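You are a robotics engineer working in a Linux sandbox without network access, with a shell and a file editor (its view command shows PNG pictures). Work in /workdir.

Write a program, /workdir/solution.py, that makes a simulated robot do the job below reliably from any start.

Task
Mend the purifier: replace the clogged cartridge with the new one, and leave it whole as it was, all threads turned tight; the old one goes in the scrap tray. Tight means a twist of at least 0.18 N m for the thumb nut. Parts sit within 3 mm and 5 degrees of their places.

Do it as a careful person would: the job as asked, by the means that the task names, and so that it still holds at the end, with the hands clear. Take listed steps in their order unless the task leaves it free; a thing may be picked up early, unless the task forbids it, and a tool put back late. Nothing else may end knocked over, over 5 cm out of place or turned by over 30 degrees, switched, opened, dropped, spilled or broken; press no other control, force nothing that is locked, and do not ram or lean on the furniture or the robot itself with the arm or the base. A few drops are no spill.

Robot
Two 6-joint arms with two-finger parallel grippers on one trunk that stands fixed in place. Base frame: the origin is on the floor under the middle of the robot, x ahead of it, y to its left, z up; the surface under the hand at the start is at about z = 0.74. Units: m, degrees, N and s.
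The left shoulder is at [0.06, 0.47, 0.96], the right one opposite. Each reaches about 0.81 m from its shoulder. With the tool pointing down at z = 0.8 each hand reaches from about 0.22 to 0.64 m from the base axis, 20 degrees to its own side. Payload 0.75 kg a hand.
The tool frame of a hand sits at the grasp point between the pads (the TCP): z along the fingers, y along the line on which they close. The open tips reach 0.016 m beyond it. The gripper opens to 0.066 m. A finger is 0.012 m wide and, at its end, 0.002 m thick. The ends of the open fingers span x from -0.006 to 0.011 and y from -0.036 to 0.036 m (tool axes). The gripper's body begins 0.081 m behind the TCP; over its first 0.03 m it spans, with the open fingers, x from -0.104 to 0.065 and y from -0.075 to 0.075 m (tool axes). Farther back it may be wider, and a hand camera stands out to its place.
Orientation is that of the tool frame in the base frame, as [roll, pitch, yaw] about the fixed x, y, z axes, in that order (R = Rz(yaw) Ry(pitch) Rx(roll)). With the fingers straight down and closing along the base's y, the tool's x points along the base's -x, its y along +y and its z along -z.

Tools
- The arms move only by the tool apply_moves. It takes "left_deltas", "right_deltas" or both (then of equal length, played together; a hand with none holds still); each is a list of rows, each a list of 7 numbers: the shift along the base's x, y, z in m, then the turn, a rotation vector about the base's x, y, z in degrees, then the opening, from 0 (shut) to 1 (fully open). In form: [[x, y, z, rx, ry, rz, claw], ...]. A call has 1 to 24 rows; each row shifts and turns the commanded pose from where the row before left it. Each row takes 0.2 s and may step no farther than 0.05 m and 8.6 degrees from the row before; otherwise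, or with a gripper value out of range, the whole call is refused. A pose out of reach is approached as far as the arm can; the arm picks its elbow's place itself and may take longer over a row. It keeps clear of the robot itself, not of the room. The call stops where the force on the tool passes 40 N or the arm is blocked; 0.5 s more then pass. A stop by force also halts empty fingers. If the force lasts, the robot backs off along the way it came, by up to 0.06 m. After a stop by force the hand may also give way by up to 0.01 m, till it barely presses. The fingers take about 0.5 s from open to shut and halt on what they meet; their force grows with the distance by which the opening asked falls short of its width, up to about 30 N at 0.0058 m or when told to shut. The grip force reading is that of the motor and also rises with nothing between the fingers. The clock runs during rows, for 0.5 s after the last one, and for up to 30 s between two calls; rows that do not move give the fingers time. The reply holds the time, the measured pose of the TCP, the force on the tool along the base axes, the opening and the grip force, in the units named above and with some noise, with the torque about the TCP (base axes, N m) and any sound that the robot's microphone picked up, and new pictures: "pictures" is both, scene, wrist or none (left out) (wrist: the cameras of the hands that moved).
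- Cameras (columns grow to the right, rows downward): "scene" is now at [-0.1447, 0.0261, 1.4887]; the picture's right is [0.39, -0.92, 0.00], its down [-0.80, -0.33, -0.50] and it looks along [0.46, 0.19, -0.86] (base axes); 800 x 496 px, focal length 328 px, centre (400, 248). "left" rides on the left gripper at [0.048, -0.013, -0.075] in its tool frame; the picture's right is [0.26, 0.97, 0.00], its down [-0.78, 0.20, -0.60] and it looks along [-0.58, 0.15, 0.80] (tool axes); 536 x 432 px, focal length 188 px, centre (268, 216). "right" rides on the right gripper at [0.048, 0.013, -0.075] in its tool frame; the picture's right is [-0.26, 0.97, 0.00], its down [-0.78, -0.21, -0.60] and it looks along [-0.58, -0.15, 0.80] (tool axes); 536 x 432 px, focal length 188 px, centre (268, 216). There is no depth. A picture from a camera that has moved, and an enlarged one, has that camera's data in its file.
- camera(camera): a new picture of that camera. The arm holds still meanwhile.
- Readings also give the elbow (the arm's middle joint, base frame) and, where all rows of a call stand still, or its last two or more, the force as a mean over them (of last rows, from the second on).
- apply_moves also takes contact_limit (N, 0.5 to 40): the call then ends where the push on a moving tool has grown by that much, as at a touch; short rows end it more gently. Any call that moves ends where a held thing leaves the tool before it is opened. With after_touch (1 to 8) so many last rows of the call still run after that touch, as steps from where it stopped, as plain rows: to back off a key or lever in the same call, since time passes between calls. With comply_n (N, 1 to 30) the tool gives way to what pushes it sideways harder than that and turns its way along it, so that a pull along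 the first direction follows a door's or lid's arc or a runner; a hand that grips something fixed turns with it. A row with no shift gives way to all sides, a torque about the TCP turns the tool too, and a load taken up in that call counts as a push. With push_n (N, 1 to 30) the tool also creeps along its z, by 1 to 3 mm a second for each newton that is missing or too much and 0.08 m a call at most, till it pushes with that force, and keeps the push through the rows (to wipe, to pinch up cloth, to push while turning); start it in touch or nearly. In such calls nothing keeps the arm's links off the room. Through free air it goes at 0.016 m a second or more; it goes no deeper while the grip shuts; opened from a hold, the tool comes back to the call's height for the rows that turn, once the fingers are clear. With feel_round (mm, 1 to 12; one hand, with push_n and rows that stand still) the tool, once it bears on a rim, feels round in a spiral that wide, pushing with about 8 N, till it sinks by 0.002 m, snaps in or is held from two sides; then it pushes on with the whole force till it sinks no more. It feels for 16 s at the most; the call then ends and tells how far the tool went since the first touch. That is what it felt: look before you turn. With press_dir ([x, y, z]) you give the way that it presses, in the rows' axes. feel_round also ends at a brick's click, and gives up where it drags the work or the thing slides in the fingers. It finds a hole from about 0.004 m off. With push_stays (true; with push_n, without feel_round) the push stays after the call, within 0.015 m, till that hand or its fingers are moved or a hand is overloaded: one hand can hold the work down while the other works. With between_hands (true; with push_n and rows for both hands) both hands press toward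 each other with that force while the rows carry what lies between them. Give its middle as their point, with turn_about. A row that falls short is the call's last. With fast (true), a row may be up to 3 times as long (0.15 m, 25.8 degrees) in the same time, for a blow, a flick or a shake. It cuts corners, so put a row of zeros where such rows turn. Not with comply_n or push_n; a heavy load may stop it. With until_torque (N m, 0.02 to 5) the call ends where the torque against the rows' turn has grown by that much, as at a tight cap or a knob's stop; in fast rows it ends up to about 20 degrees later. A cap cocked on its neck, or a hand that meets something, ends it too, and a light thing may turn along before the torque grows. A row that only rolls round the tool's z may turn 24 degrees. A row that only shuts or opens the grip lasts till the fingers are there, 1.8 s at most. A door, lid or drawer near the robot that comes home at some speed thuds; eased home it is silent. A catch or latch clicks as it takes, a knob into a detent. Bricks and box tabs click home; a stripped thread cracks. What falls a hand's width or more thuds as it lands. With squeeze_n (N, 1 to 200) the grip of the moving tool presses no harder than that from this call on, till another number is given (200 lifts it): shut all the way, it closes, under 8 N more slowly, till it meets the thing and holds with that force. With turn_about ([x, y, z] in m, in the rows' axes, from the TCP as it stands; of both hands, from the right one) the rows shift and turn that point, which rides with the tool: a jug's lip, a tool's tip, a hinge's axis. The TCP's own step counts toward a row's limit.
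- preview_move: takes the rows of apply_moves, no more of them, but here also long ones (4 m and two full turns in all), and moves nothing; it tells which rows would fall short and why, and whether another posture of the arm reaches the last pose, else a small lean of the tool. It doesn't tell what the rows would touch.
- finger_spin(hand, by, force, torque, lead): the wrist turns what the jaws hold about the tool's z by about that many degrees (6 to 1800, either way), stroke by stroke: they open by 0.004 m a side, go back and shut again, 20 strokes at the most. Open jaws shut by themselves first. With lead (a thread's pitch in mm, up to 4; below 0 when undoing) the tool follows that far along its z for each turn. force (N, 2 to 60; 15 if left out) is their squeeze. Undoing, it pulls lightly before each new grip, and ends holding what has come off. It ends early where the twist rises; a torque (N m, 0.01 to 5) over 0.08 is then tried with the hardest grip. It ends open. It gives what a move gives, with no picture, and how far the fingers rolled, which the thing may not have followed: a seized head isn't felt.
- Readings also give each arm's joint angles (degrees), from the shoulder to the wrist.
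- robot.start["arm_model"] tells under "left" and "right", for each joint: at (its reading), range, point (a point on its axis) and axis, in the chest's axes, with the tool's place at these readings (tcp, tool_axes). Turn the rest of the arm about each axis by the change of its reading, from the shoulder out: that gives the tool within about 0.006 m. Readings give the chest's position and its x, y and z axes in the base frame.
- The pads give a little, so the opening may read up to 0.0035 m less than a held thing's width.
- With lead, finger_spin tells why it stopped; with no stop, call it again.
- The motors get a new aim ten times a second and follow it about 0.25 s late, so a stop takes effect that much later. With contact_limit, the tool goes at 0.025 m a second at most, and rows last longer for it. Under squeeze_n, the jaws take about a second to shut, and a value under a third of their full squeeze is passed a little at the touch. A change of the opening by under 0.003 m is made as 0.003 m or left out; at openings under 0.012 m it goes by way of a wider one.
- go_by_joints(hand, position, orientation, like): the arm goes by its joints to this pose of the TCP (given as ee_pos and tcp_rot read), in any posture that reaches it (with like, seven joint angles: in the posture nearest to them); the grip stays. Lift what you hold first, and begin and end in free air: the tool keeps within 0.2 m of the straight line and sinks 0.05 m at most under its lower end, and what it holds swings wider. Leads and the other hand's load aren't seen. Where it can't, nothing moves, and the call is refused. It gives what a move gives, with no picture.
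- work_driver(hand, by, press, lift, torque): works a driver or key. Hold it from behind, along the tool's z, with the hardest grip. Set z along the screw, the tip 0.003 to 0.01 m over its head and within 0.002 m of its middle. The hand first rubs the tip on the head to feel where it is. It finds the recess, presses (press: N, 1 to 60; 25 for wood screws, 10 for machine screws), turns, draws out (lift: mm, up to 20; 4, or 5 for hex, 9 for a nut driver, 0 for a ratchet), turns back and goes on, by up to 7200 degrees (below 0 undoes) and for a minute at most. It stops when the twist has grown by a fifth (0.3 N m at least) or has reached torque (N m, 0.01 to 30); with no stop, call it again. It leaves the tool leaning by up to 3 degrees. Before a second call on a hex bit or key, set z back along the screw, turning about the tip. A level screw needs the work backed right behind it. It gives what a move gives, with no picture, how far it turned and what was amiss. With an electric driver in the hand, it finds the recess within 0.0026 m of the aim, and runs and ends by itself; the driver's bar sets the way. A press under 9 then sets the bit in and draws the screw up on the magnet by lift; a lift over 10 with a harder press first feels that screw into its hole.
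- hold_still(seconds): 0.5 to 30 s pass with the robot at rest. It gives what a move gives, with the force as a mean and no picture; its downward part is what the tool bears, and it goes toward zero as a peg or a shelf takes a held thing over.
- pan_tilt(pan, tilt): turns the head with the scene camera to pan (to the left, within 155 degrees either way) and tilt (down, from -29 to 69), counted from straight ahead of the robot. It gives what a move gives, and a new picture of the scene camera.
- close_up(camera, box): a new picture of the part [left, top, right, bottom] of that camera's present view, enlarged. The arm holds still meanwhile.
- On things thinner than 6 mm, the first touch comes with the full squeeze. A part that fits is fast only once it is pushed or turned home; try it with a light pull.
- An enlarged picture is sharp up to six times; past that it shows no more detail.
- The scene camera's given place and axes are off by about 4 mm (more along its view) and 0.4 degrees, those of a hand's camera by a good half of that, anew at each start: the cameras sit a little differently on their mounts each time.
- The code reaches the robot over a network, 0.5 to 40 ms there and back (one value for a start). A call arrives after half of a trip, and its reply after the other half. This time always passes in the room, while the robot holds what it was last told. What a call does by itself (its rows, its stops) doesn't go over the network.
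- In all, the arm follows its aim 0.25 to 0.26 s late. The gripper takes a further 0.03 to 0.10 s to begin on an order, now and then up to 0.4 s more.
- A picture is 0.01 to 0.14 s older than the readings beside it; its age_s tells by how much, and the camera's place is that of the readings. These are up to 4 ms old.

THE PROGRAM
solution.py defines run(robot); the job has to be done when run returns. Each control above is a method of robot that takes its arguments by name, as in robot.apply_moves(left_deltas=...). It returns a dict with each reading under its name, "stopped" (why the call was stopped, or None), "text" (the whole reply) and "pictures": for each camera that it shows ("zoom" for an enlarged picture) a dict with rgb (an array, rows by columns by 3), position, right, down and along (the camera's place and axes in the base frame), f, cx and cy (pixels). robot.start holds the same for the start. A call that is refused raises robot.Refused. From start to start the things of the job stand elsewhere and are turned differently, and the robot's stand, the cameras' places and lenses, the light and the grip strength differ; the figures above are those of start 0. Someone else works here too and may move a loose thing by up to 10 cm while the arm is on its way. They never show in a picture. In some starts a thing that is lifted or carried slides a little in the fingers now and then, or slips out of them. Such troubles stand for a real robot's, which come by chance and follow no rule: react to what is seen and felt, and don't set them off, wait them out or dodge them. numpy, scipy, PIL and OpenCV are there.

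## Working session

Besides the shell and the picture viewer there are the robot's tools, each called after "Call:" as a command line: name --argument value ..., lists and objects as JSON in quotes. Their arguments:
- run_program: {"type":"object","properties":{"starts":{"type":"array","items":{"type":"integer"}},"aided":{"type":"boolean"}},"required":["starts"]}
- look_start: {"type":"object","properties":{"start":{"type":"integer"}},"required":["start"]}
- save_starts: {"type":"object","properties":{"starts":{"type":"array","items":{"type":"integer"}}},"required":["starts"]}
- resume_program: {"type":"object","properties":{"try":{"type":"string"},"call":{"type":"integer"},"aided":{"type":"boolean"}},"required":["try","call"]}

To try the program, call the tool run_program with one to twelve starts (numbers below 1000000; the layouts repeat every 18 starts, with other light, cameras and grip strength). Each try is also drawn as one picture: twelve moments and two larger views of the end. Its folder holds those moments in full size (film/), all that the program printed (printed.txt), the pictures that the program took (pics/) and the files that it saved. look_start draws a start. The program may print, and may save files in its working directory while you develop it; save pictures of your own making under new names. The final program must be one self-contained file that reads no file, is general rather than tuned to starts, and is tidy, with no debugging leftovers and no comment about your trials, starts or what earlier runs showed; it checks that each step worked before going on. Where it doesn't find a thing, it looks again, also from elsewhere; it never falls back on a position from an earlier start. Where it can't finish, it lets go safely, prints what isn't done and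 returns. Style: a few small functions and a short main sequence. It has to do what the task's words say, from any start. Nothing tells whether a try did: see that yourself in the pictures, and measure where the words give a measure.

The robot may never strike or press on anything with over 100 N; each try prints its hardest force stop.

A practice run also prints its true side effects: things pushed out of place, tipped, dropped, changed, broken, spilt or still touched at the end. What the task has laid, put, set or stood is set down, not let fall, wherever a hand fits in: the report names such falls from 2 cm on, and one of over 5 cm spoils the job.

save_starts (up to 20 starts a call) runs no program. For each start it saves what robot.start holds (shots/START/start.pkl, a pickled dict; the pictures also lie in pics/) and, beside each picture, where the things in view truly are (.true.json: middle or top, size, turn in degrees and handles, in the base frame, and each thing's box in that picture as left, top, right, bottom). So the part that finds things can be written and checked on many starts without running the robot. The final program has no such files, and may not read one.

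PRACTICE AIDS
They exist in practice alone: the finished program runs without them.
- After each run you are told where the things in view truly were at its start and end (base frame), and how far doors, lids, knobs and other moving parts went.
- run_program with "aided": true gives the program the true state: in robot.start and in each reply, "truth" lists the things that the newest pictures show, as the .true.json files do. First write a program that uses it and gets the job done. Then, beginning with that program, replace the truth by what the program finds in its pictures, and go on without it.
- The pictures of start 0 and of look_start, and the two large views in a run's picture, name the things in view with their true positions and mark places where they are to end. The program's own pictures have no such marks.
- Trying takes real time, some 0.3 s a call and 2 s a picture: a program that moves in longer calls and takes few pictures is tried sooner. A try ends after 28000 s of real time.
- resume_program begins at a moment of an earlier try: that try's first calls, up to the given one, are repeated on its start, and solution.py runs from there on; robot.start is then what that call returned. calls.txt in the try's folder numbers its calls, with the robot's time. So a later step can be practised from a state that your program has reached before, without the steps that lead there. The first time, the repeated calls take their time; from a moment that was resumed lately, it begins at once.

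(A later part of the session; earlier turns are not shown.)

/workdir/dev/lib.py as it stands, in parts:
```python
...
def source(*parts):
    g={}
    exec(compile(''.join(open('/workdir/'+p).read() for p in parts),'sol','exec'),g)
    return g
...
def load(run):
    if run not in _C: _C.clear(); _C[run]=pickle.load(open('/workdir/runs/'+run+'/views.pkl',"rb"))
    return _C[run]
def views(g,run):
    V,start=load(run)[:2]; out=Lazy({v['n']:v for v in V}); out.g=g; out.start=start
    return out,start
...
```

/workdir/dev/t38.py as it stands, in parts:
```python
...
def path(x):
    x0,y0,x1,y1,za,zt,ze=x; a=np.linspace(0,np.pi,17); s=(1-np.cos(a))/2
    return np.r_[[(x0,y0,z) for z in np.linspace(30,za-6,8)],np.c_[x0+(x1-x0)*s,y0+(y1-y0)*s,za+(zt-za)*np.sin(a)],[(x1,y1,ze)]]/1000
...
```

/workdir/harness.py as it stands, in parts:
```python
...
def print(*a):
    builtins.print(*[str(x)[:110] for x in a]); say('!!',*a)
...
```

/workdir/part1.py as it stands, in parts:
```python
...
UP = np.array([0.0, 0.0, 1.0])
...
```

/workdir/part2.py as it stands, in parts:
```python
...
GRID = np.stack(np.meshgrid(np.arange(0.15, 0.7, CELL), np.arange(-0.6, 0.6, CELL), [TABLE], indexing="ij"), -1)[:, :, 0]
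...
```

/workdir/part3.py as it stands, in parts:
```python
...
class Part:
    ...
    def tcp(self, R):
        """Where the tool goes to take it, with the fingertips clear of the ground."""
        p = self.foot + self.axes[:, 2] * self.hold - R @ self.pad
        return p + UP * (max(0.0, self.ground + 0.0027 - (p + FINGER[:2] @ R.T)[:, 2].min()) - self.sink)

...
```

View /workdir/dev/f314.png

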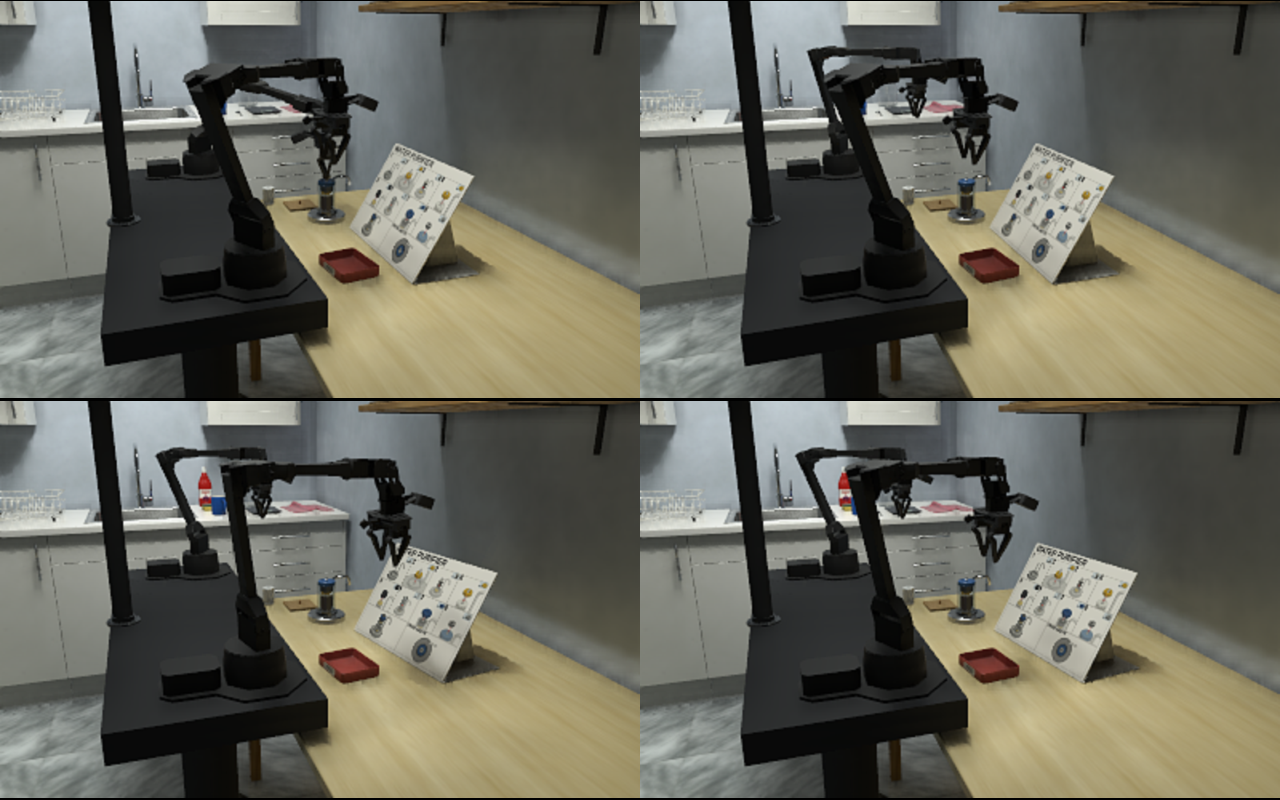

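```bash
cd /workdir && python - <<'E'
import json,glob,os,numpy as np
calls=[l.split() for l in open('runs/032_start314/calls.txt')]
pc=[c for c in calls if c[3] in('camera','close_up')]
fs=sorted(glob.glob('runs/032_start314/pics/*.json'))[3:]
print(len(pc),len(fs))
last=None
for c,f in zip(pc,fs):
    j=json.load(open(f)); p=tuple(np.round(j['position'],2))
    if 330<float(c[1])<560 and p!=last: print(c[0],c[1],os.path.basename(f),p)
    last=p
E
```

```text
429 429
282 393.4 319_left.json (np.float64(0.39), np.float64(0.21), np.float64(1.12))
289 397.9 326_zoom.json (np.float64(0.43), np.float64(0.12), np.float64(1.0))
292 401.3 329_left.json (np.float64(0.26), np.float64(0.09), np.float64(1.13))
299 404.4 336_left.json (np.float64(0.3), np.float64(0.21), np.float64(1.12))
306 409.3 343_zoom.json (np.float64(0.46), np.float64(0.15), np.float64(1.0))
309 413.2 346_left.json (np.float64(0.27), np.float64(0.33), np.float64(1.14))
316 416.8 354_left.json (np.float64(0.34), np.float64(0.39), np.float64(1.13))
323 423.8 361_left.json (np.float64(0.24), np.float64(0.21), np.float64(1.14))
332 430.8 370_right.json (np.float64(0.28), np.float64(-0.06), np.float64(1.12))
339 437.8 378_right.json (np.float64(0.26), np.float64(-0.09), np.float64(1.13))
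346 440.9 385_right.json (np.float64(0.29), np.float64(-0.21), np.float64(1.12))
353 446.0 392_right.json (np.float64(0.28), np.float64(-0.33), np.float64(1.13))
360 449.0 399_right.json (np.float64(0.34), np.float64(-0.39), np.float64(1.13))
367 452.8 406_right.json (np.float64(0.24), np.float64(-0.21), np.float64(1.13))
376 459.2 415_left.json (np.float64(0.39), np.float64(0.21), np.float64(1.12))
383 464.1 423_left.json (np.float64(0.26), np.float64(0.09), np.float64(1.13))
390 467.2 430_left.json (np.float64(0.29), np.float64(0.21), np.float64(1.12))
397 471.4 437_left.json (np.float64(0.28), np.float64(0.33), np.float64(1.14))
404 475.4 444_left.json (np.float64(0.34), np.float64(0.39), np.float64(1.13))
411 482.7 451_left.json (np.float64(0.24), np.float64(0.21), np.float64(1.14))
420 489.7 461_right.json (np.float64(0.28), np.float64(-0.06), np.float64(1.12))
427 496.1 468_right.json (np.float64(0.26), np.float64(-0.09), np.float64(1.13))
434 499.3 475_right.json (np.float64(0.29), np.float64(-0.21), np.float64(1.12))
441 504.4 482_right.json (np.float64(0.28), np.float64(-0.33), np.float64(1.13))
448 508.8 489_zoom.json (np.float64(0.57), np.float64(-0.45), np.float64(1.0))
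451 512.3 493_right.json (np.float64(0.34), np.float64(-0.39), np.float64(1.13))
458 517.5 500_right.json (np.float64(0.24), np.float64(-0.21), np.float64(1.13))
467 523.9 509_left.json (np.float64(0.39), np.float64(0.21), np.float64(1.12))
474 530.4 516_left.json (np.float64(0.26), np.float64(0.09), np.float64(1.13))
481 535.4 523_zoom.json (np.float64(0.44), np.float64(0.16), np.float64(1.0))
484 540.4 527_left.json (np.float64(0.29), np.float64(0.21), np.float64(1.13))
491 545.6 534_left.json (np.float64(0.28), np.float64(0.33), np.float64(1.14))
498 548.5 541_left.json (np.float64(0.34), np.float64(0.39), np.float64(1.13))
505 553.9 548_left.json (np.float64(0.24), np.float64(0.21), np.float64(1.14))
```

```bash
cd /workdir && python - <<'E'
from PIL import Image
import glob
d='runs/032_start314/pics/'
names=['482_right','483_zoom','484_zoom','485_zoom','486_zoom','489_zoom','319_left','354_left','326_zoom']
import os
ims=[Image.open(d+n+'.png').convert('RGB') for n in names if os.path.exists(d+n+'.png')]
w,h=536,432
S=Image.new('RGB',(3*w,3*h))
for i,im in enumerate(ims): S.paste(im.resize((w,h)),((i%3)*w,(i//3)*h))
S.save('dev/f314b.png'); print(len(ims))
E
ls dev; cat harness.py | head -120
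```

```text
9
brief.py
ca.py
cal009.pkl
catch.py
drift.py
e22.py
e22b.py
e23.py
e24.py
e25.py
e26.py
e27.py
e28.py
e29.py
e30.py
e31.py
e32.py
ed.py
exp_drop.py
exp_hem.py
exp_housing.py
exp_lid.py
exp_move.py
exp_nut.py
exp_roll.py
f314.png
f314b.png
fingers.pkl
fit.py
fits.pkl
fo.py
gaps.py
heldtest.py
hostats.py
hs.py
kin.py
lib.py
lid.py
lid2.py
log.sh
maps.py
mk_fingers.py
moved.py
nutside.py
nutside2.py
nutup.py
nutup2.py
nutup3.py
o.png
o2.png
oor.py
oor2.py
oor3.py
oor4.py
ov_fingers.py
part1_v1.py
part1_v10.py
part1_v11.py
part1_v12.py
part1_v2.py
part1_v3.py
part1_v4.py
part1_v5.py
part1_v6.py
part1_v7.py
part1_v8.py
part1_v9.py
part2_v1.py
part2_v10.py
part2_v11.py
part2_v12.py
part2_v3.py
part2_v4.py
part2_v5.py
part2_v6.py
part2_v7.py
part2_v8.py
part2_v9.py
part3_v1.py
part3_v10.py
part3_v11.py
part3_v12.py
part3_v2.py
part3_v3.py
part3_v4.py
part3_v5.py
part3_v6.py
part3_v7.py
part3_v8.py
part3_v9.py
qs.py
rg.py
rg2.py
show.py
sl.py
sl2.py
slides.py
slips.py
spots.py
spots2.py
t1.py
t10.py
t11.py
t12.py
t13.py
t14.py
t15.py
t16.py
t17.py
t18.py
t19.py
t2.py
t20.py
t21.py
t22.py
t23.py
t24.py
t25.py
t26.py
t27.py
t28.py
t29.py
t2a.txt
t2b.txt
t3.py
t30.py
t31.py
t32.py
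t33.py
t34.py
t35.py
t36.py
t37.py
t38.py
t39.py
t4.py
t40.py
t41.py
t42.py
t43.py
t5.py
t6.py
t7.py
t8.py
t9.py
t_creep.py
t_creep2.py
t_creep3.py
t_creep4.py
t_fingers.py
t_fingers2.py
t_fingers3.py
t_fingers4.py
tail008.py
tail011.py
tipspots.py
undefined.py
util.py
v152.py
v152b.py
v200.py
vh.py


import pickle, json, time, os, traceback, builtins
np.set_printoptions(precision=4,suppress=True,linewidth=190)
OUT=open('out.txt','w')
def say(*a):
    builtins.print(*a,file=OUT); OUT.flush()
def print(*a):
    builtins.print(*[str(x)[:110] for x in a]); say('!!',*a)
class Spy:
    def __init__(s,robot,tape=None):
        s.r=robot; s.Refused=robot.Refused; s.n=0; s.old=tape or []; s.start=s.old[0][2] if tape else robot.start
        s.truth=s.start.get('truth'); s.tape=[('start',{},s.start)]; s.cpu=time.process_time()
    def __getattr__(s,name):
        def f(**kw):
            cpu=time.process_time()-s.cpu; s.n+=1
            if s.n<len(s.old):
                assert s.old[s.n][0]==name,(s.n,name,s.old[s.n][0]); r=s.old[s.n][2]
            else: r=getattr(s.r,name)(**kw)
            s.tape.append((name,kw,r)); s.cpu=time.process_time()
            if r.get('truth'): s.truth=r['truth']
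            side=kw.get('hand') or ('left' if 'left_deltas' in kw else 'right' if 'right_deltas' in kw else None)
            slow=f'cpu={cpu:.1f}' if cpu>1.5 else ''
            if name=='preview_move': say(f'   #{s.n} preview',r['text'][:200].replace('\n',' '))
            elif side:
                extra=r['text'].split('clock:')[0].strip(); arm=ARMS[side]
                opts={k:v for k,v in kw.items() if 'deltas' not in k and k!='hand'}
                q=np.radians(r[side+'_joint angles'])[JOINTS]; p=np.array(r[side+'_ee_pos']); p=(p+arm.fk(q+arm.offsets)[0]-arm.fk(q)[0]-[0,0,TABLE])*1000
                say(f"   #{s.n} t={r['clock']} {side[0]} p={p.round(1).tolist()} F={r[side+'_wrist_force']} Mz={r[side+'_moment'][2]} j4={r[side+'_joint angles'][3]} j7={r[side+'_joint angles'][6]} w={r[side+'_width']}",opts or '',(r['stopped'] or '').split(' (the readings')[0],extra if extra not in('done','') else '',[(k,v) for k,v in r.items() if k!='text' and isinstance(v,(str,list)) and not k.startswith(('left','right','chest','stopped','truth','head'))] or '',slow)
            else: say(f"   #{s.n} {name}",slow)
            return r
        return f
VIEWS=[]; ARMS={}; FITS=[]
_init=View.__init__
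def _view(s,arm,pic):
    _init(s,arm,pic); s.n=arm.robot.n
    VIEWS.append(dict(n=s.n,side=arm.side,pic=pic,width=arm.width,offsets=arm.offsets.copy(),eye=arm.eye.copy(),eye_axes=arm.eye_axes.copy(),read=s.read,truth=arm.robot.truth))
View.__init__=_view
_ainit=Arm.__init__
def _arm(s,robot,side): ARMS[side]=s; _ainit(s,robot,side); s.given_eye=s.eye
Arm.__init__=_arm
mm=lambda v:(np.asarray(v)*1000).round(1).tolist()
_fit=fit; QUIET=[0]
def fit(view,shape,p,R=np.eye(3),reach=0.01,depth=0.003,tilt=0.001,cover=None):
    out=_fit(view,shape,p,R,reach,depth,tilt,cover)
    FITS.append(dict(n=view.n,shape=(shape.solids,shape.rims,shape.sides),p=p,R=R,args=(reach,depth,tilt),cover=cover and ((cover[0].solids,cover[0].rims,cover[0].sides),cover[1],cover[2]),out=out))
    if not QUIET[0]: say(f'      fit@{view.n} q={out[0]:.2f} moved={mm(out[1]-p)} at={mm(out[1]-[0,0,TABLE])} axis={mm(out[2][:,2])}')
    return out
def _wrap(name,show=False,quiet=False):
    f=globals()[name]
    def g(*a,**k):
        if not quiet: say(f'> {name}',*[getattr(x,'name',None) or getattr(x,'side','') if isinstance(x,(Part,Arm)) else '' for x in a])
        QUIET[0]+=quiet
        try: r=f(*a,**k)
        finally: QUIET[0]-=quiet
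        if show: say(f'< {name}',show(r,*a))
        return r
    globals()[name]=g
def tru(name):
    return [(t['name'],t.get('centre'),t.get('yaw'),t.get('tilt')) for t in ARMS['left'].robot.truth or [] if t['name'] in name]
for _n in 'look_for is_seated make_way stand_up lay find_tray survey pick hand_over set_down scrap thread unscrew start_nut tighten back_off hover_over_nut'.split(): _wrap(_n)
_wrap('comes_away',lambda r,a:r)
_wrap('see_held',lambda r,b,a:(a.load.name,mm(a.load.in_hand[0]),mm(a.load.in_hand[1][:,2]),'q',[round(f['out'][0],2) for f in FITS if f['n']==FITS[-1]['n']]),True)
_wrap('find',lambda r,b,p:(p.foot,p.axes[:,2],p.upturned,[t for t in tru(('thumb nut','carbon block','centring ring')) if t[0]==p.name]))
_wrap('fit_whole',lambda r,v,n:(v.n,round(r[0],2),r[1],r[2][:,2]),True)
_wrap('calibrate',lambda r,b,a:(r[0],np.degrees(a.offsets)))
_wrap('calibrate_camera',lambda r,a:(mm(a.eye-a.given_eye)))
_wrap('free_spot',lambda r,b,*_:(r,np.degrees(b.lean)))
_wrap('tray_middle',lambda r,v:r)
_wrap('lower',lambda r,a,foot,*_:(mm(r),mm(foot-[0,0,TABLE]),mm(a.load.in_hand[0])))
_wrap('over_rod',lambda r,b,*_:(mm(b.worker.pose[0]+b.worker.pose[1]@b.worker.load.in_hand[0]-b.body.foot),tru(('thumb nut','new cartridge','purifier base'))))
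_wrap('take',lambda r,b,a,p:(mm(p.in_hand[0]),mm(p.in_hand[1][:,2])))
_wrap('grip_nut',lambda r,b,t:(mm(b.worker.pose[0]-b.nut.tcp(b.worker.pose[1])),mm(b.nut.lift),tru(('thumb nut','purifier base'))))
_run=run
def run(robot):
    tape=None
    if os.path.exists('/workdir/resume.txt'):
        name,n=open('/workdir/resume.txt').read().split(); tape=pickle.load(open(f'/workdir/runs/{name}/views.pkl','rb'))[2][:int(n)+1]
    robot=Spy(robot,tape)
    try: _run(robot)
    except Exception: say(traceback.format_exc()); print('ERR',traceback.format_exc()[-100:])
    finally: pickle.dump((VIEWS,robot.start,robot.tape,FITS),open('views.pkl','wb'))
```

View /workdir/dev/f314b.png

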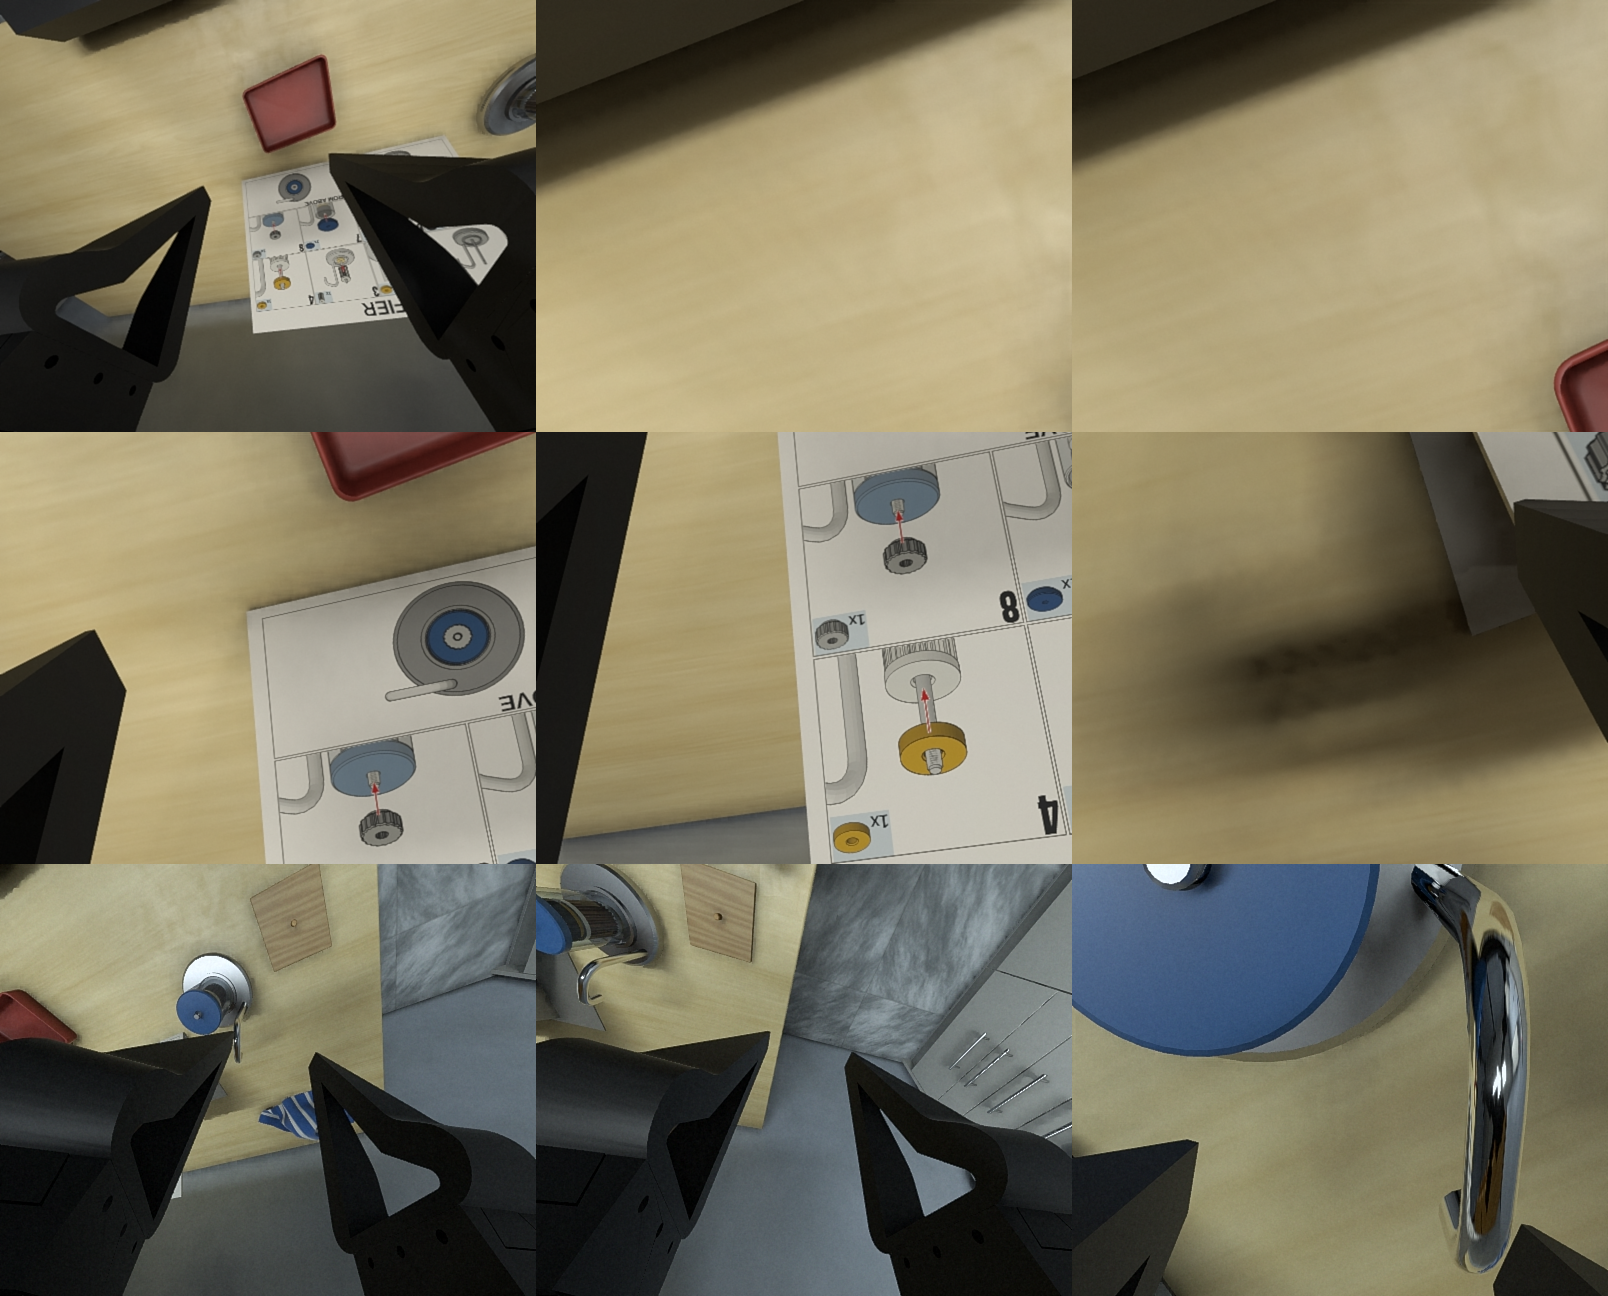

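```bash
cd /workdir && python - <<'E'
import json,glob,numpy as np
for s in range(18):
    for f in sorted(glob.glob(f'shots/{s}/pics/*scene*.true.json'))[:1]:
        j=json.load(open(f)); T=j if isinstance(j,list) else j.get('things',j)
        d={t['name']:t for t in T}
        print(s,{k:(d[k].get('centre'),d[k].get('size'),d[k].get('yaw')) for k in ('leaflet',) if k in d}, d.get('purifier base',{}).get('centre'), d.get('scrap tray',{}).get('centre'), set(d)-{'leaflet','purifier base','scrap tray','centring ring','carbon block','clear housing','housing lid','new cartridge','thumb nut','clogged cartridge','filter scrap','parts board'})
E
grep -l "thumb nut slipped" runs/*/printed.txt | tr '\n' ' '; echo; for f in runs/*/printed.txt; do grep -h "slipped" $f; done | sort | uniq -c; ls -d runs/0[12][0-9]_* runs/03* | cut -d_ -f1 | uniq -c | tr '\n' ' '; cat dev/util.py | head -80
```

```text
0 {'leaflet': ([0.608, -0.157, 0.873], [0.42, 0.193, 0.265], -90.0)} [0.506, 0.182, 0.811] [0.411, -0.176, 0.755] set()
1 {'leaflet': ([0.623, -0.235, 0.873], [0.42, 0.193, 0.265], -94.0)} [0.352, 0.033, 0.811] [0.379, -0.326, 0.755] set()
2 {'leaflet': ([0.661, -0.204, 0.873], [0.42, 0.193, 0.265], -83.0)} [0.378, -0.032, 0.811] [0.415, -0.267, 0.755] set()
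3 {'leaflet': ([0.573, -0.287, 0.873], [0.42, 0.193, 0.265], -97.0)} [0.336, 0.028, 0.811] [0.347, -0.356, 0.755] set()
4 {'leaflet': ([0.625, -0.253, 0.873], [0.42, 0.193, 0.265], -82.0)} [0.479, 0.078, 0.811] [0.375, -0.314, 0.755] set()
5 {'leaflet': ([0.591, -0.189, 0.873], [0.42, 0.193, 0.265], -86.0)} [0.358, 0.121, 0.811] [0.375, -0.232, 0.755] set()
6 {'leaflet': ([0.61, -0.274, 0.873], [0.42, 0.193, 0.265], -93.0)} [0.413, -0.058, 0.811] [0.375, -0.411, 0.755] set()
7 {'leaflet': ([0.646, -0.208, 0.873], [0.42, 0.193, 0.265], -92.0)} [0.398, 0.077, 0.811] [0.459, -0.314, 0.755] set()
8 {'leaflet': ([0.545, -0.222, 0.873], [0.42, 0.193, 0.265], -88.0)} [0.424, 0.094, 0.811] [0.339, -0.302, 0.755] set()
9 {'leaflet': ([0.659, -0.265, 0.873], [0.42, 0.193, 0.265], -94.0)} [0.426, -0.132, 0.811] [0.443, -0.374, 0.755] set()
10 {'leaflet': ([0.561, -0.196, 0.873], [0.42, 0.193, 0.265], -93.0)} [0.474, 0.122, 0.811] [0.328, -0.25, 0.755] set()
11 {'leaflet': ([0.552, -0.209, 0.873], [0.42, 0.193, 0.265], -91.0)} [0.354, 0.022, 0.811] [0.341, -0.286, 0.755] set()
12 {'leaflet': ([0.619, -0.182, 0.873], [0.42, 0.193, 0.265], -81.0)} [0.363, 0.015, 0.811] [0.344, -0.234, 0.755] set()
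13 {'leaflet': ([0.587, -0.181, 0.873], [0.42, 0.193, 0.265], -91.0)} [0.316, 0.005, 0.811] [0.408, -0.315, 0.755] set()
14 {'leaflet': ([0.728, -0.16, 0.873], [0.42, 0.193, 0.265], -89.0)} [0.354, 0.072, 0.811] [0.499, -0.31, 0.755] set()
15 {'leaflet': ([0.703, -0.132, 0.873], [0.42, 0.193, 0.265], -85.0)} [0.383, 0.022, 0.811] [0.438, -0.282, 0.755] set()
16 {'leaflet': ([0.622, -0.151, 0.873], [0.42, 0.193, 0.265], -89.0)} [0.355, 0.131, 0.811] [0.347, -0.173, 0.755] set()
17 {'leaflet': ([0.608, -0.134, 0.873], [0.42, 0.193, 0.265], -90.0)} [0.361, 0.06, 0.811] [0.397, -0.268, 0.755] set()
runs/010_start3/printed.txt runs/021_start152/printed.txt runs/021_start162/printed.txt runs/022_start180/printed.txt runs/022_start181/printed.txt runs/022_start182/printed.txt runs/022_start183/printed.txt runs/022_start184/printed.txt runs/022_start186/printed.txt runs/022_start188/printed.txt runs/022_start189/printed.txt runs/022_start194/printed.txt runs/022_start196/printed.txt runs/027_start204/printed.txt runs/030_start20/printed.txt runs/030_start31/printed.txt runs/032_start314/printed.txt runs/032_start315/printed.txt runs/032_start423/printed.txt 
      1 -1 the housing with its lid slipped out of the fingers
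      2 Mishap: the carbon block slipped out of the fingers
      6 Mishap: the centring ring slipped out of the fingers
      1 Mishap: the clogged cartridge slipped out of the fingers
      7 Mishap: the housing slipped out from under its lid
      2 Mishap: the housing slipped out of the fingers
      3 Mishap: the housing with its lid slipped out of the fingers
      2 Mishap: the new cartridge slipped out of the fingers
     32 Mishap: the thumb nut slipped out of the fingers
      1 Trying again: the thumb nut slipped out of the fingers
      6 runs/010       3 runs/011      12 runs/012       1 runs/013      12 runs/014       8 runs/015       4 runs/016       6 runs/017       8 runs/018      12 runs/019      12 runs/020      12 runs/021      10 runs/022       1 runs/023       8 runs/024      12 runs/025      12 runs/026      12 runs/027      12 runs/028       6 runs/029       4 runs/030      12 runs/031      12 runs/032 import json, numpy as np, cv2
from PIL import Image
from scipy.spatial.transform import Rotation as Rot
np.set_printoptions(precision=4,suppress=True,linewidth=170)
def load(path):
    path=path.replace('.png','')
    d=json.load(open(path+'.json'))
    for k in ('position','right','down','along'): d[k]=np.array(d[k])
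    d['rgb']=np.array(Image.open(path+'.png').convert('RGB'))
    return d
def axes(p): return np.stack([p['right'],p['down'],p['along']],1)
def proj(p,X):
    c=(np.asarray(X)-p['position'])@axes(p)
    return c[...,:2]/c[...,2:]*p['f']+[p['cx'],p['cy']]
def circle(c,r,z,n=200):
    a=np.linspace(0,2*np.pi,n)
    return np.stack([c[0]+r*np.cos(a),c[1]+r*np.sin(a),a*0+z],1)
def draw(im,uv,col=(255,0,0),s=1,rad=0):
    for u in uv:
        if np.all(np.abs(u)<1e4): cv2.circle(im,(int(u[0]*s),int(u[1]*s)),rad,col,-1)
def tile(ims,out,cols=2):
    h=max(i.shape[0] for i in ims); w=max(i.shape[1] for i in ims)
    M=np.zeros((h*((len(ims)+cols-1)//cols),w*cols,3),np.uint8)
    for k,i in enumerate(ims): M[(k//cols)*h:(k//cols)*h+i.shape[0],(k%cols)*w:(k%cols)*w+i.shape[1]]=i
    Image.fromarray(M).save(out)
```

```bash
cd /workdir && cat dev/exp_nut.py | head -80; echo ------; cat dev/exp_roll.py | head -80; echo -----; cat dev/ed.py; cat dev/log.sh; wc -l part?.py
```

```text
def _exp(robot):
    bench = Bench(robot)
    for arm in sorted(bench.arms, key=lambda arm: -arm.sign * arm.pose[0][1]):
        arm.withdraw()
    for arm in bench.arms:
        calibrate_camera(arm)
    find(bench, bench.body)
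    arm = bench.worker = bench.nearest_arm(bench.body.foot)
    bench.body.foot = calibrate(bench, arm)[0]
    nut = bench.nut
    bench.place_stack()
    def state():
        t = [t for t in robot.truth if t['name'] == 'purifier base']; n = [t for t in robot.truth if t['name'] == 'thumb nut']
        return np.r_[np.r_[np.array(t[0]['centre'][:2]) * 1000, t[0]['yaw']] if t else np.zeros(3), n[0]['centre'][2] * 1000, n[0]['yaw']]
    def stroke(tag, sign, press):
        grip_nut(bench, -sign * STROKE)
        b0 = state(); w = arm.width; p, R = arm.pose
        if press: arm.move(p - UP * press / 1000, R, touch=True)
        f0 = arm.support; z0 = arm.pose[0][2] - p[2]
        arm.roll(sign * STROKE - arm.twist, step=23 if sign > 0 else 15)
        nut.lift += sign * LEAD; w2 = arm.width; f1 = arm.support; z1 = arm.pose[0][2] - p[2]
        arm.grip(nut.opening); z2 = arm.pose[0][2] - p[2]
        arm.look()
        say('STROKE', json.dumps([tag, sign, (state() - b0).round().tolist(), w, w2, [f0, f1], state()[3], mm([z0, z1, z2])]))
    stroke('first', 1, 3)
    stroke('first', 1, 3)
    stroke('first', 1, 3)
    for _ in range(2):
        for press in (2, 4, 6):
            for k in range(4):
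                stroke(f'press{press}', 1 if state()[3] < 882.5 else -1, press)
_run = _exp
------


def _exp(robot):
    arm = Arm(robot, "left")
    R = tool_axes(np.radians(-56))
    p = np.array([0.35, 0.04, 1.05])
    Arm(robot, "right").withdraw()
    arm.travel(p, R)
    arm.anchor()
    arm.move(p - 0.02 * UP, R)
    def show(tag):
        say(tag, 'twist %6.1f' % arm.twist, 'aim-read', np.degrees(arm.aim - arm.read).round(2), 'read', np.degrees(arm.read).round(2), mm(arm.pose[0]))
    show('start')
    arm.roll(158 - arm.twist); show('at158')
    for opts in ({}, {'until_torque': 0.2}, {}):
        say(opts)
        for sign in (-1, 1):
            for k in range(7):
                arm.roll(sign * 45, step=15.1, **(opts if sign < 0 else {})); show('S')
        for k in range(2):
            arm.roll(-315, step=15, **opts); show('long')
            arm.roll(315); show('back')
    for d in (0.1, 0.1, 0.1, 0.1, 0.1, -0.1, -0.1, -0.1, -0.1, -0.1, -0.1):
        before = arm.fk(arm.aim); arm.aim = arm.aim + np.radians([d, 0, 0, 0, 0, 0]); aim = arm.fk(arm.aim)
        arm.play([[*(aim[0] - before[0]), *np.degrees(rotvec(aim[1] @ before[1].T)), 1]]); show('j1 %.1f' % d)
_run = _exp
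-----
def sub(path, old, new, n=1):
    s=open(path).read(); assert s.count(old)==n,(path,old[:60],s.count(old)); open(path,'w').write(s.replace(old,new))
def cut(path, start, end, new):
    s=open(path).read(); a=s.index(start); b=s.index(end,a) if end else len(s); open(path,'w').write(s[:a]+new+s[b:])
#!/bin/bash
# log.sh RUN FROM TO
sed -n "$2,$3p" /workdir/runs/$1/out.txt | grep -v -E '^   #[0-9]+ (close_up|camera) *$' | sed -E 's/np.float64//g; s/ +$//; s/, /,/g; s/^ +//; s/purifier base/pb/g; s/thumb nut/nut/g' | cut -c1-${4:-200}
  282 part1.py
  325 part2.py
  931 part3.py
 1538 total
```

```bash
cd /workdir && cat dev/vh.py | head -60; echo ----; cat dev/t43.py | head -50; echo ----; cat dev/exp_drop.py | head -60; ls runs/*/views.pkl | cut -d_ -f1 | uniq -c | tr '\n' ' '; df -h . | tail -1; nproc
```

```text
from lib import *
g=source('part1.py','part2.py','part3.py')
ims=[]
for run in ('028_start111','028_start152','028_start200'):
    V,start=views(g,run); F=fits(run)
    held=[f for f in F if f['args'][:2]==(0.006,0.004)][-1]
    later=[f for f in F if f['n']>held['n']][:2]
    for f in ([held]+later+later)[:3]:
        w=V[f['n']]
        print(run,f['n'],round(f['out'][0],2),[(t['name'],t['centre'],t['tilt']) for t in w.truth if 'housing' in t['name']])
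        ims.append(overlay(g,w,[(shape_of(g,f['shape']),*f['out'][1:])],1.2))
tile(ims,'/tmp/a.png',3)
----
# common spot for both arms
from lib import *
g=source('part1.py','part2.py','part3.py')
for run in sys.argv[1:]:
    W,start=views(g,run); V=load(run)[0]; b=g['Bench'](Fake(start)); UP=g['UP']
    T={t['name']:t for t in start['truth']}; b.body.foot=np.r_[T['purifier base']['centre'][:2],0.74]
    wide=[v['n'] for v in V if v['pic']['f']<260 and v['side']=='right' and np.any(v['offsets']) and v['n']<90][:3]
    close=[v['n'] for v in V if v['side']=='right' and v['n']<wide[0]][-4:]
    b.spout=g['find_spout']([W[n] for n in close],b.body.foot)
    b.room=g['room_on_table']([W[n] for n in wide])
    print(run,wide,b.body.foot,T['new cartridge']['centre'])
    G=g['GRID']; part=b.new; b.loose=[]; out=[]
    for spot,room in zip(G[::2,::2].reshape(-1,3),b.room[::2,::2].ravel()):
        if room>0.025 and abs(spot[1])<0.2:
            m=[g['posture'](b,a,part,spot+UP*part.hold,l,0.165)[0] for a,l in zip(b.arms,(0,0))]
            out.append((min(*m,room-0.035,spot[0]-0.225),spot,room,m))
    out.sort(key=lambda o:-o[0])
    for o in out[:3]: print(o)
----


def print(*a): say('!!',*a)
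def steps(bench):
    rng=np.random.default_rng(int(abs(bench.robot.start['left_ee_pos'][0])*1e4)); done=set()
    def truth(name):
        v=bench.worker.look(); say('TRUTH',tru((name,)))
    def dropper(k):
        def deliver(bench,part):
            arm=bench.worker
            if k in done:
                say('RECOVERED',k); return park(bench,part)
            done.add(k)
            if part is bench.nut:
                s=rng.uniform(0.45,1.0); spot=bench.body.foot+s*(part.spot-bench.body.foot); spot[0]=max(spot[0],0.33)
                R=tool_axes(arm.bearing(spot)+rng.uniform(-1.5,1.5),rng.uniform(-0.3,0.3))
                arm.travel(arm.within_reach(spot+UP*0.17,R),R)
                part,arm.load=arm.load,None; arm.grip(0.04); arm.load=part
                arm.grip(0)
            else:
                spot=free_spot(bench,arm,part,TIPPING); h=heading_of(-posture(bench,arm,part,spot+UP*part.hold,TIPPING)[1][:,0])
                lay(bench,arm,spot,tool_axes(h,part.lean)); find(bench,part)
                pick(bench,arm,part,partial(tip_posture,h)); lay(bench,arm,spot,tool_axes(h,part.lean))
                raise Trouble('tipped on purpose')
        return deliver
    def ring_last(bench,part):
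        dropper('ring')(bench,part)
    return [("look", None, partial(survey, bench)),
            ("ready", bench.new, partial(make_ready, bench, bench.new)),
            ("room", None, partial(book_spots, bench)),
            *[(f"nut {k}",bench.nut,partial(carry,bench,bench.nut,dropper(k))) for k in range(4)],
            ("housing",bench.housing,partial(carry,bench,bench.housing,park)),
            ("block",bench.block,partial(carry,bench,bench.block,dropper('block'))),
            ("ring",bench.ring,partial(carry,bench,bench.ring,dropper('ring')))]
      1 runs/007       2 runs/008      12 runs/009       6 runs/010       3 runs/011      12 runs/012       1 runs/013      12 runs/014       8 runs/015       4 runs/016       6 runs/017       8 runs/018      12 runs/019      12 runs/020      12 runs/021      10 runs/022       8 runs/024      12 runs/025      12 runs/026      12 runs/027      12 runs/028       6 runs/029       4 runs/030 /dev/vda        252G   25G   57G  31% /
2
```

```bash
cd /workdir && cat dev/lib.py; cp solution.py dev/solution_final_v13.py; for i in 1 2 3; do cp part$i.py dev/part${i}_v13.py; done; grep -h "^< find" -B0 runs/02[2-9]*/out.txt runs/030*/out.txt | head -3; grep -c "^> find " runs/022*/out.txt runs/024*/out.txt runs/025*/out.txt runs/026*/out.txt| tr '\n' ' '
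```

```text
import sys, pickle, numpy as np, cv2
sys.path.insert(0,'/workdir/dev')
from util import tile
np.set_printoptions(precision=4,suppress=True,linewidth=170)
def source(*parts):
    g={}
    exec(compile(''.join(open('/workdir/'+p).read() for p in parts),'sol','exec'),g)
    return g
class Fake:
    def __init__(s,start): s.start=start
class Lazy(dict):
    def __getitem__(s,n):
        v=dict.__getitem__(s,n); g=s.g
        a=g['Arm'](Fake(s.start),v['side']); a.offsets=v['offsets']; a.eye=v['eye']; a.eye_axes=v.get('eye_axes',a.eye_axes); a.read=v['read']; a.width=v['width']
        w=g['View'](a,v['pic']); w.truth=v['truth']; w.n=v['n']; return w
_C={}
def load(run):
    if run not in _C: _C.clear(); _C[run]=pickle.load(open('/workdir/runs/'+run+'/views.pkl',"rb"))
    return _C[run]
def views(g,run):
    V,start=load(run)[:2]; out=Lazy({v['n']:v for v in V}); out.g=g; out.start=start
    return out,start
def overlay(g,w,items,s=2):
    im=cv2.resize(w.rgb,None,fx=s,fy=s,interpolation=cv2.INTER_CUBIC)
    for it,col in zip(items,[(255,0,0),(0,255,0),(255,0,255),(0,255,255),(255,255,0)]*3):
        X,uv,n=g['trace'](w,*it)
        for u in uv: cv2.circle(im,(int((u[0]+.5)*s),int((u[1]+.5)*s)),1,col,-1)
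    cv2.putText(im,str(getattr(w,'n','')),(5,25),0,0.8,(255,255,0),2)
    return im
def shape_of(g,s):
    return g['Shape'](*[1000*np.array(x) for x in s])
def fits(run):
    return load(run)[3]
def shrunk(g,w,k):
    import copy
    v=copy.copy(w); v.rgb=cv2.resize(w.rgb,None,fx=1/k,fy=1/k,interpolation=cv2.INTER_AREA); v.f=w.f/k; v.centre=(w.centre+.5)/k-.5
    v.log=np.log(cv2.GaussianBlur(v.rgb.astype(np.float32),(0,0),1.0)+15); v.slopes=[cv2.Sobel(v.log,-1,*o)/8 for o in ((1,0),(0,1))]
    return v
< find (array([0.523 , 0.1945, 0.7495]), array([-0.0351, -0.0255,  0.9991]), False, [])
--
< find (array([0.4439, 0.3323, 0.7525]), array([-0.0013,  0.0015,  1.    ]), False, [])
runs/022_start180/out.txt:10 runs/022_start181/out.txt:18 runs/022_start182/out.txt:14 runs/022_start183/out.txt:8 runs/022_start184/out.txt:11 runs/022_start186/out.txt:13 runs/022_start188/out.txt:21 runs/022_start189/out.txt:9 runs/022_start194/out.txt:24 runs/022_start196/out.txt:8 runs/024_start180/out.txt:12 runs/024_start182/out.txt:12 runs/024_start184/out.txt:18 runs/024_start185/out.txt:20 runs/024_start187/out.txt:12 runs/024_start189/out.txt:10 runs/024_start190/out.txt:19 runs/024_start192/out.txt:10 runs/025_start148/out.txt:2 runs/025_start150/out.txt:2 runs/025_start152/out.txt:9 runs/025_start162/out.txt:2 runs/025_start163/out.txt:2 runs/025_start164/out.txt:4 runs/025_start165/out.txt:2 runs/025_start167/out.txt:8 runs/025_start171/out.txt:4 runs/025_start175/out.txt:2 runs/025_start177/out.txt:2 runs/025_start178/out.txt:2 runs/026_start152/out.txt:7 runs/026_start164/out.txt:2 runs/026_start167/out.txt:2 runs/026_start168/out.txt:4 runs/026_start169/out.txt:4 runs/026_start171/out.txt:2 runs/026_start172/out.txt:2 runs/026_start174/out.txt:3 runs/026_start176/out.txt:4 runs/026_start179/out.txt:2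 runs/026_start191/out.txt:2 runs/026_start198/out.txt:2 
```

```bash
cd /workdir && cat > dev/sur.py <<'E'
from lib import *
import glob,os
from scipy import ndimage
g=source('part1.py','part2.py','part3.py'); UP=g['UP']; GRID=g['GRID']
SZ={'thumb nut':(0.0135,0.015),'centring ring':(0.017,0.008),'carbon block':(0.02,0.022),'new cartridge':(0.02,0.06),'clear housing':(0.029,0.11),'purifier base':(0.062,0.147)}
def maps(w,r,h):
    shown,red,blue,light=g['from_above'](w,h)
    odd=((np.abs(blue)>0.14)|(light<-0.7))&(red<0.25)
    a,b=g['blur'](odd,shown,0.5*r),g['blur'](odd,shown,1.5*r)
    score=(a-b)*shown
    peaks=(score==ndimage.maximum_filter(score,7))&(score>0.2)
    o=np.argsort(-score[peaks])
    return GRID[peaks][o],score[peaks][o],b[peaks][o],b,shown
def on_leaflet(L,eye,X):
    c=np.array(L['centre']); a=np.radians(L['yaw']+90); f=np.array([np.cos(a),np.sin(a),0]); s=np.cross(UP,f)
    up=f*0.193+UP*0.265; n=np.cross(s,up); d=X-eye
    t=((c-eye)@n)/(d@n); P=eye+t[...,None]*d-c
    return (t>0)&(t<1.05)&(np.abs(P@s)<0.21)&(np.abs(P[...,2])<0.135)
real=[];fake=[]
for run in sorted(os.path.basename(os.path.dirname(p)) for p in glob.glob('/workdir/runs/0[23][02-9]*/views.pkl')):
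    if run<'022': continue
    W,start=views(g,run); V=load(run)[0]
    if not start.get('truth'): continue
    L=[t for t in start['truth'] if t['name']=='leaflet']
    for v in V:
        if v['pic']['f']>260 or not v['truth']: continue
        w=W[v['n']]
        if w.tcp[2]<1.02: continue
        for t in v['truth']:
            if t['name'] in SZ:
                r,H=SZ[t['name']]; c=np.array(t['centre'])
                if t['name']!='purifier base' and c[2]>0.745+max(r,H/2)+0.012 or c[2]<0.7: continue
                if t['name']=='centring ring' and abs(c[2]-0.766)<0.001: continue
                h=min(H/2,0.03); P,S,B,b,shown=maps(w,r,h)
                if not (0.15<c[0]<0.69 and abs(c[1])<0.59): continue
                cell=g['cell_at'](c)
                if not shown[cell]: continue
                d=np.linalg.norm((P-c)[:,:2],axis=1) if len(P) else np.array([9])
                k=d.argmin(); hit=d[k]<(0.025 if r<0.05 else 0.05)
                real.append((run,v['n'],t['name'],b[cell],k if hit else -1,B[k] if hit else np.nan,(B[:k]<0.6).sum() if hit else -1))
        if L:
            P,S,B,b,shown=maps(w,0.0135,0.0075)
            if len(P):
                m=on_leaflet(L[0],w.eye,P+UP*0.0075)
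                fake+=[(run,v['n'],k,S[k],B[k]) for k in np.nonzero(m)[0]]
pickle.dump((real,fake),open('/workdir/dev/sur.pkl','wb'))
for name in SZ:
    R=[r for r in real if r[2]==name]; 
    if not R: continue
    a=np.array([r[3:] for r in R],float); hit=a[:,1]>=0
    print(name,len(R),'hit',hit.sum(),'top4',(hit&(a[:,1]<4)).sum(),'top4 after',(hit&(a[:,3]<4)&(a[:,2]<0.6)).sum(),'surround at truth pct',np.percentile(a[hit,0],[50,90,97,100]).round(2),'at peak',np.percentile(a[hit,2],[50,90,97,100]).round(2))
f=np.array([x[2:] for x in fake]); print('fake',len(f),'surround',np.percentile(f[:,2],[0,5,25,50,75]).round(2),'top4',(f[:,0]<4).sum(),'top4&<0.6',((f[:,0]<4)&(f[:,2]<0.6)).sum())
E
cd dev && timeout 560 python sur.py
```

```text
thumb nut 292 hit 289 top4 283 top4 after 283 surround at truth pct [0.2  0.25 0.29 0.48] at peak [0.21 0.26 0.29 0.45]
centring ring 19 hit 19 top4 17 top4 after 17 surround at truth pct [0.25 0.33 0.39 0.42] at peak [0.26 0.33 0.37 0.37]
carbon block 66 hit 66 top4 59 top4 after 59 surround at truth pct [0.26 0.39 0.53 0.54] at peak [0.26 0.44 0.53 0.54]
new cartridge 791 hit 681 top4 643 top4 after 643 surround at truth pct [0.35 0.48 0.6  0.79] at peak [0.34 0.43 0.47 0.56]
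clear housing 999 hit 49 top4 38 top4 after 36 surround at truth pct [0.62 0.66 0.66 0.66] at peak [0.52 0.62 0.63 0.63]
purifier base 1022 hit 1020 top4 1020 top4 after 1020 surround at truth pct [0.31 0.39 0.43 0.51] at peak [0.32 0.39 0.41 0.51]
fake 4595 surround [0.05 0.43 0.6  0.7  0.71] top4 712 top4&<0.6 629
```

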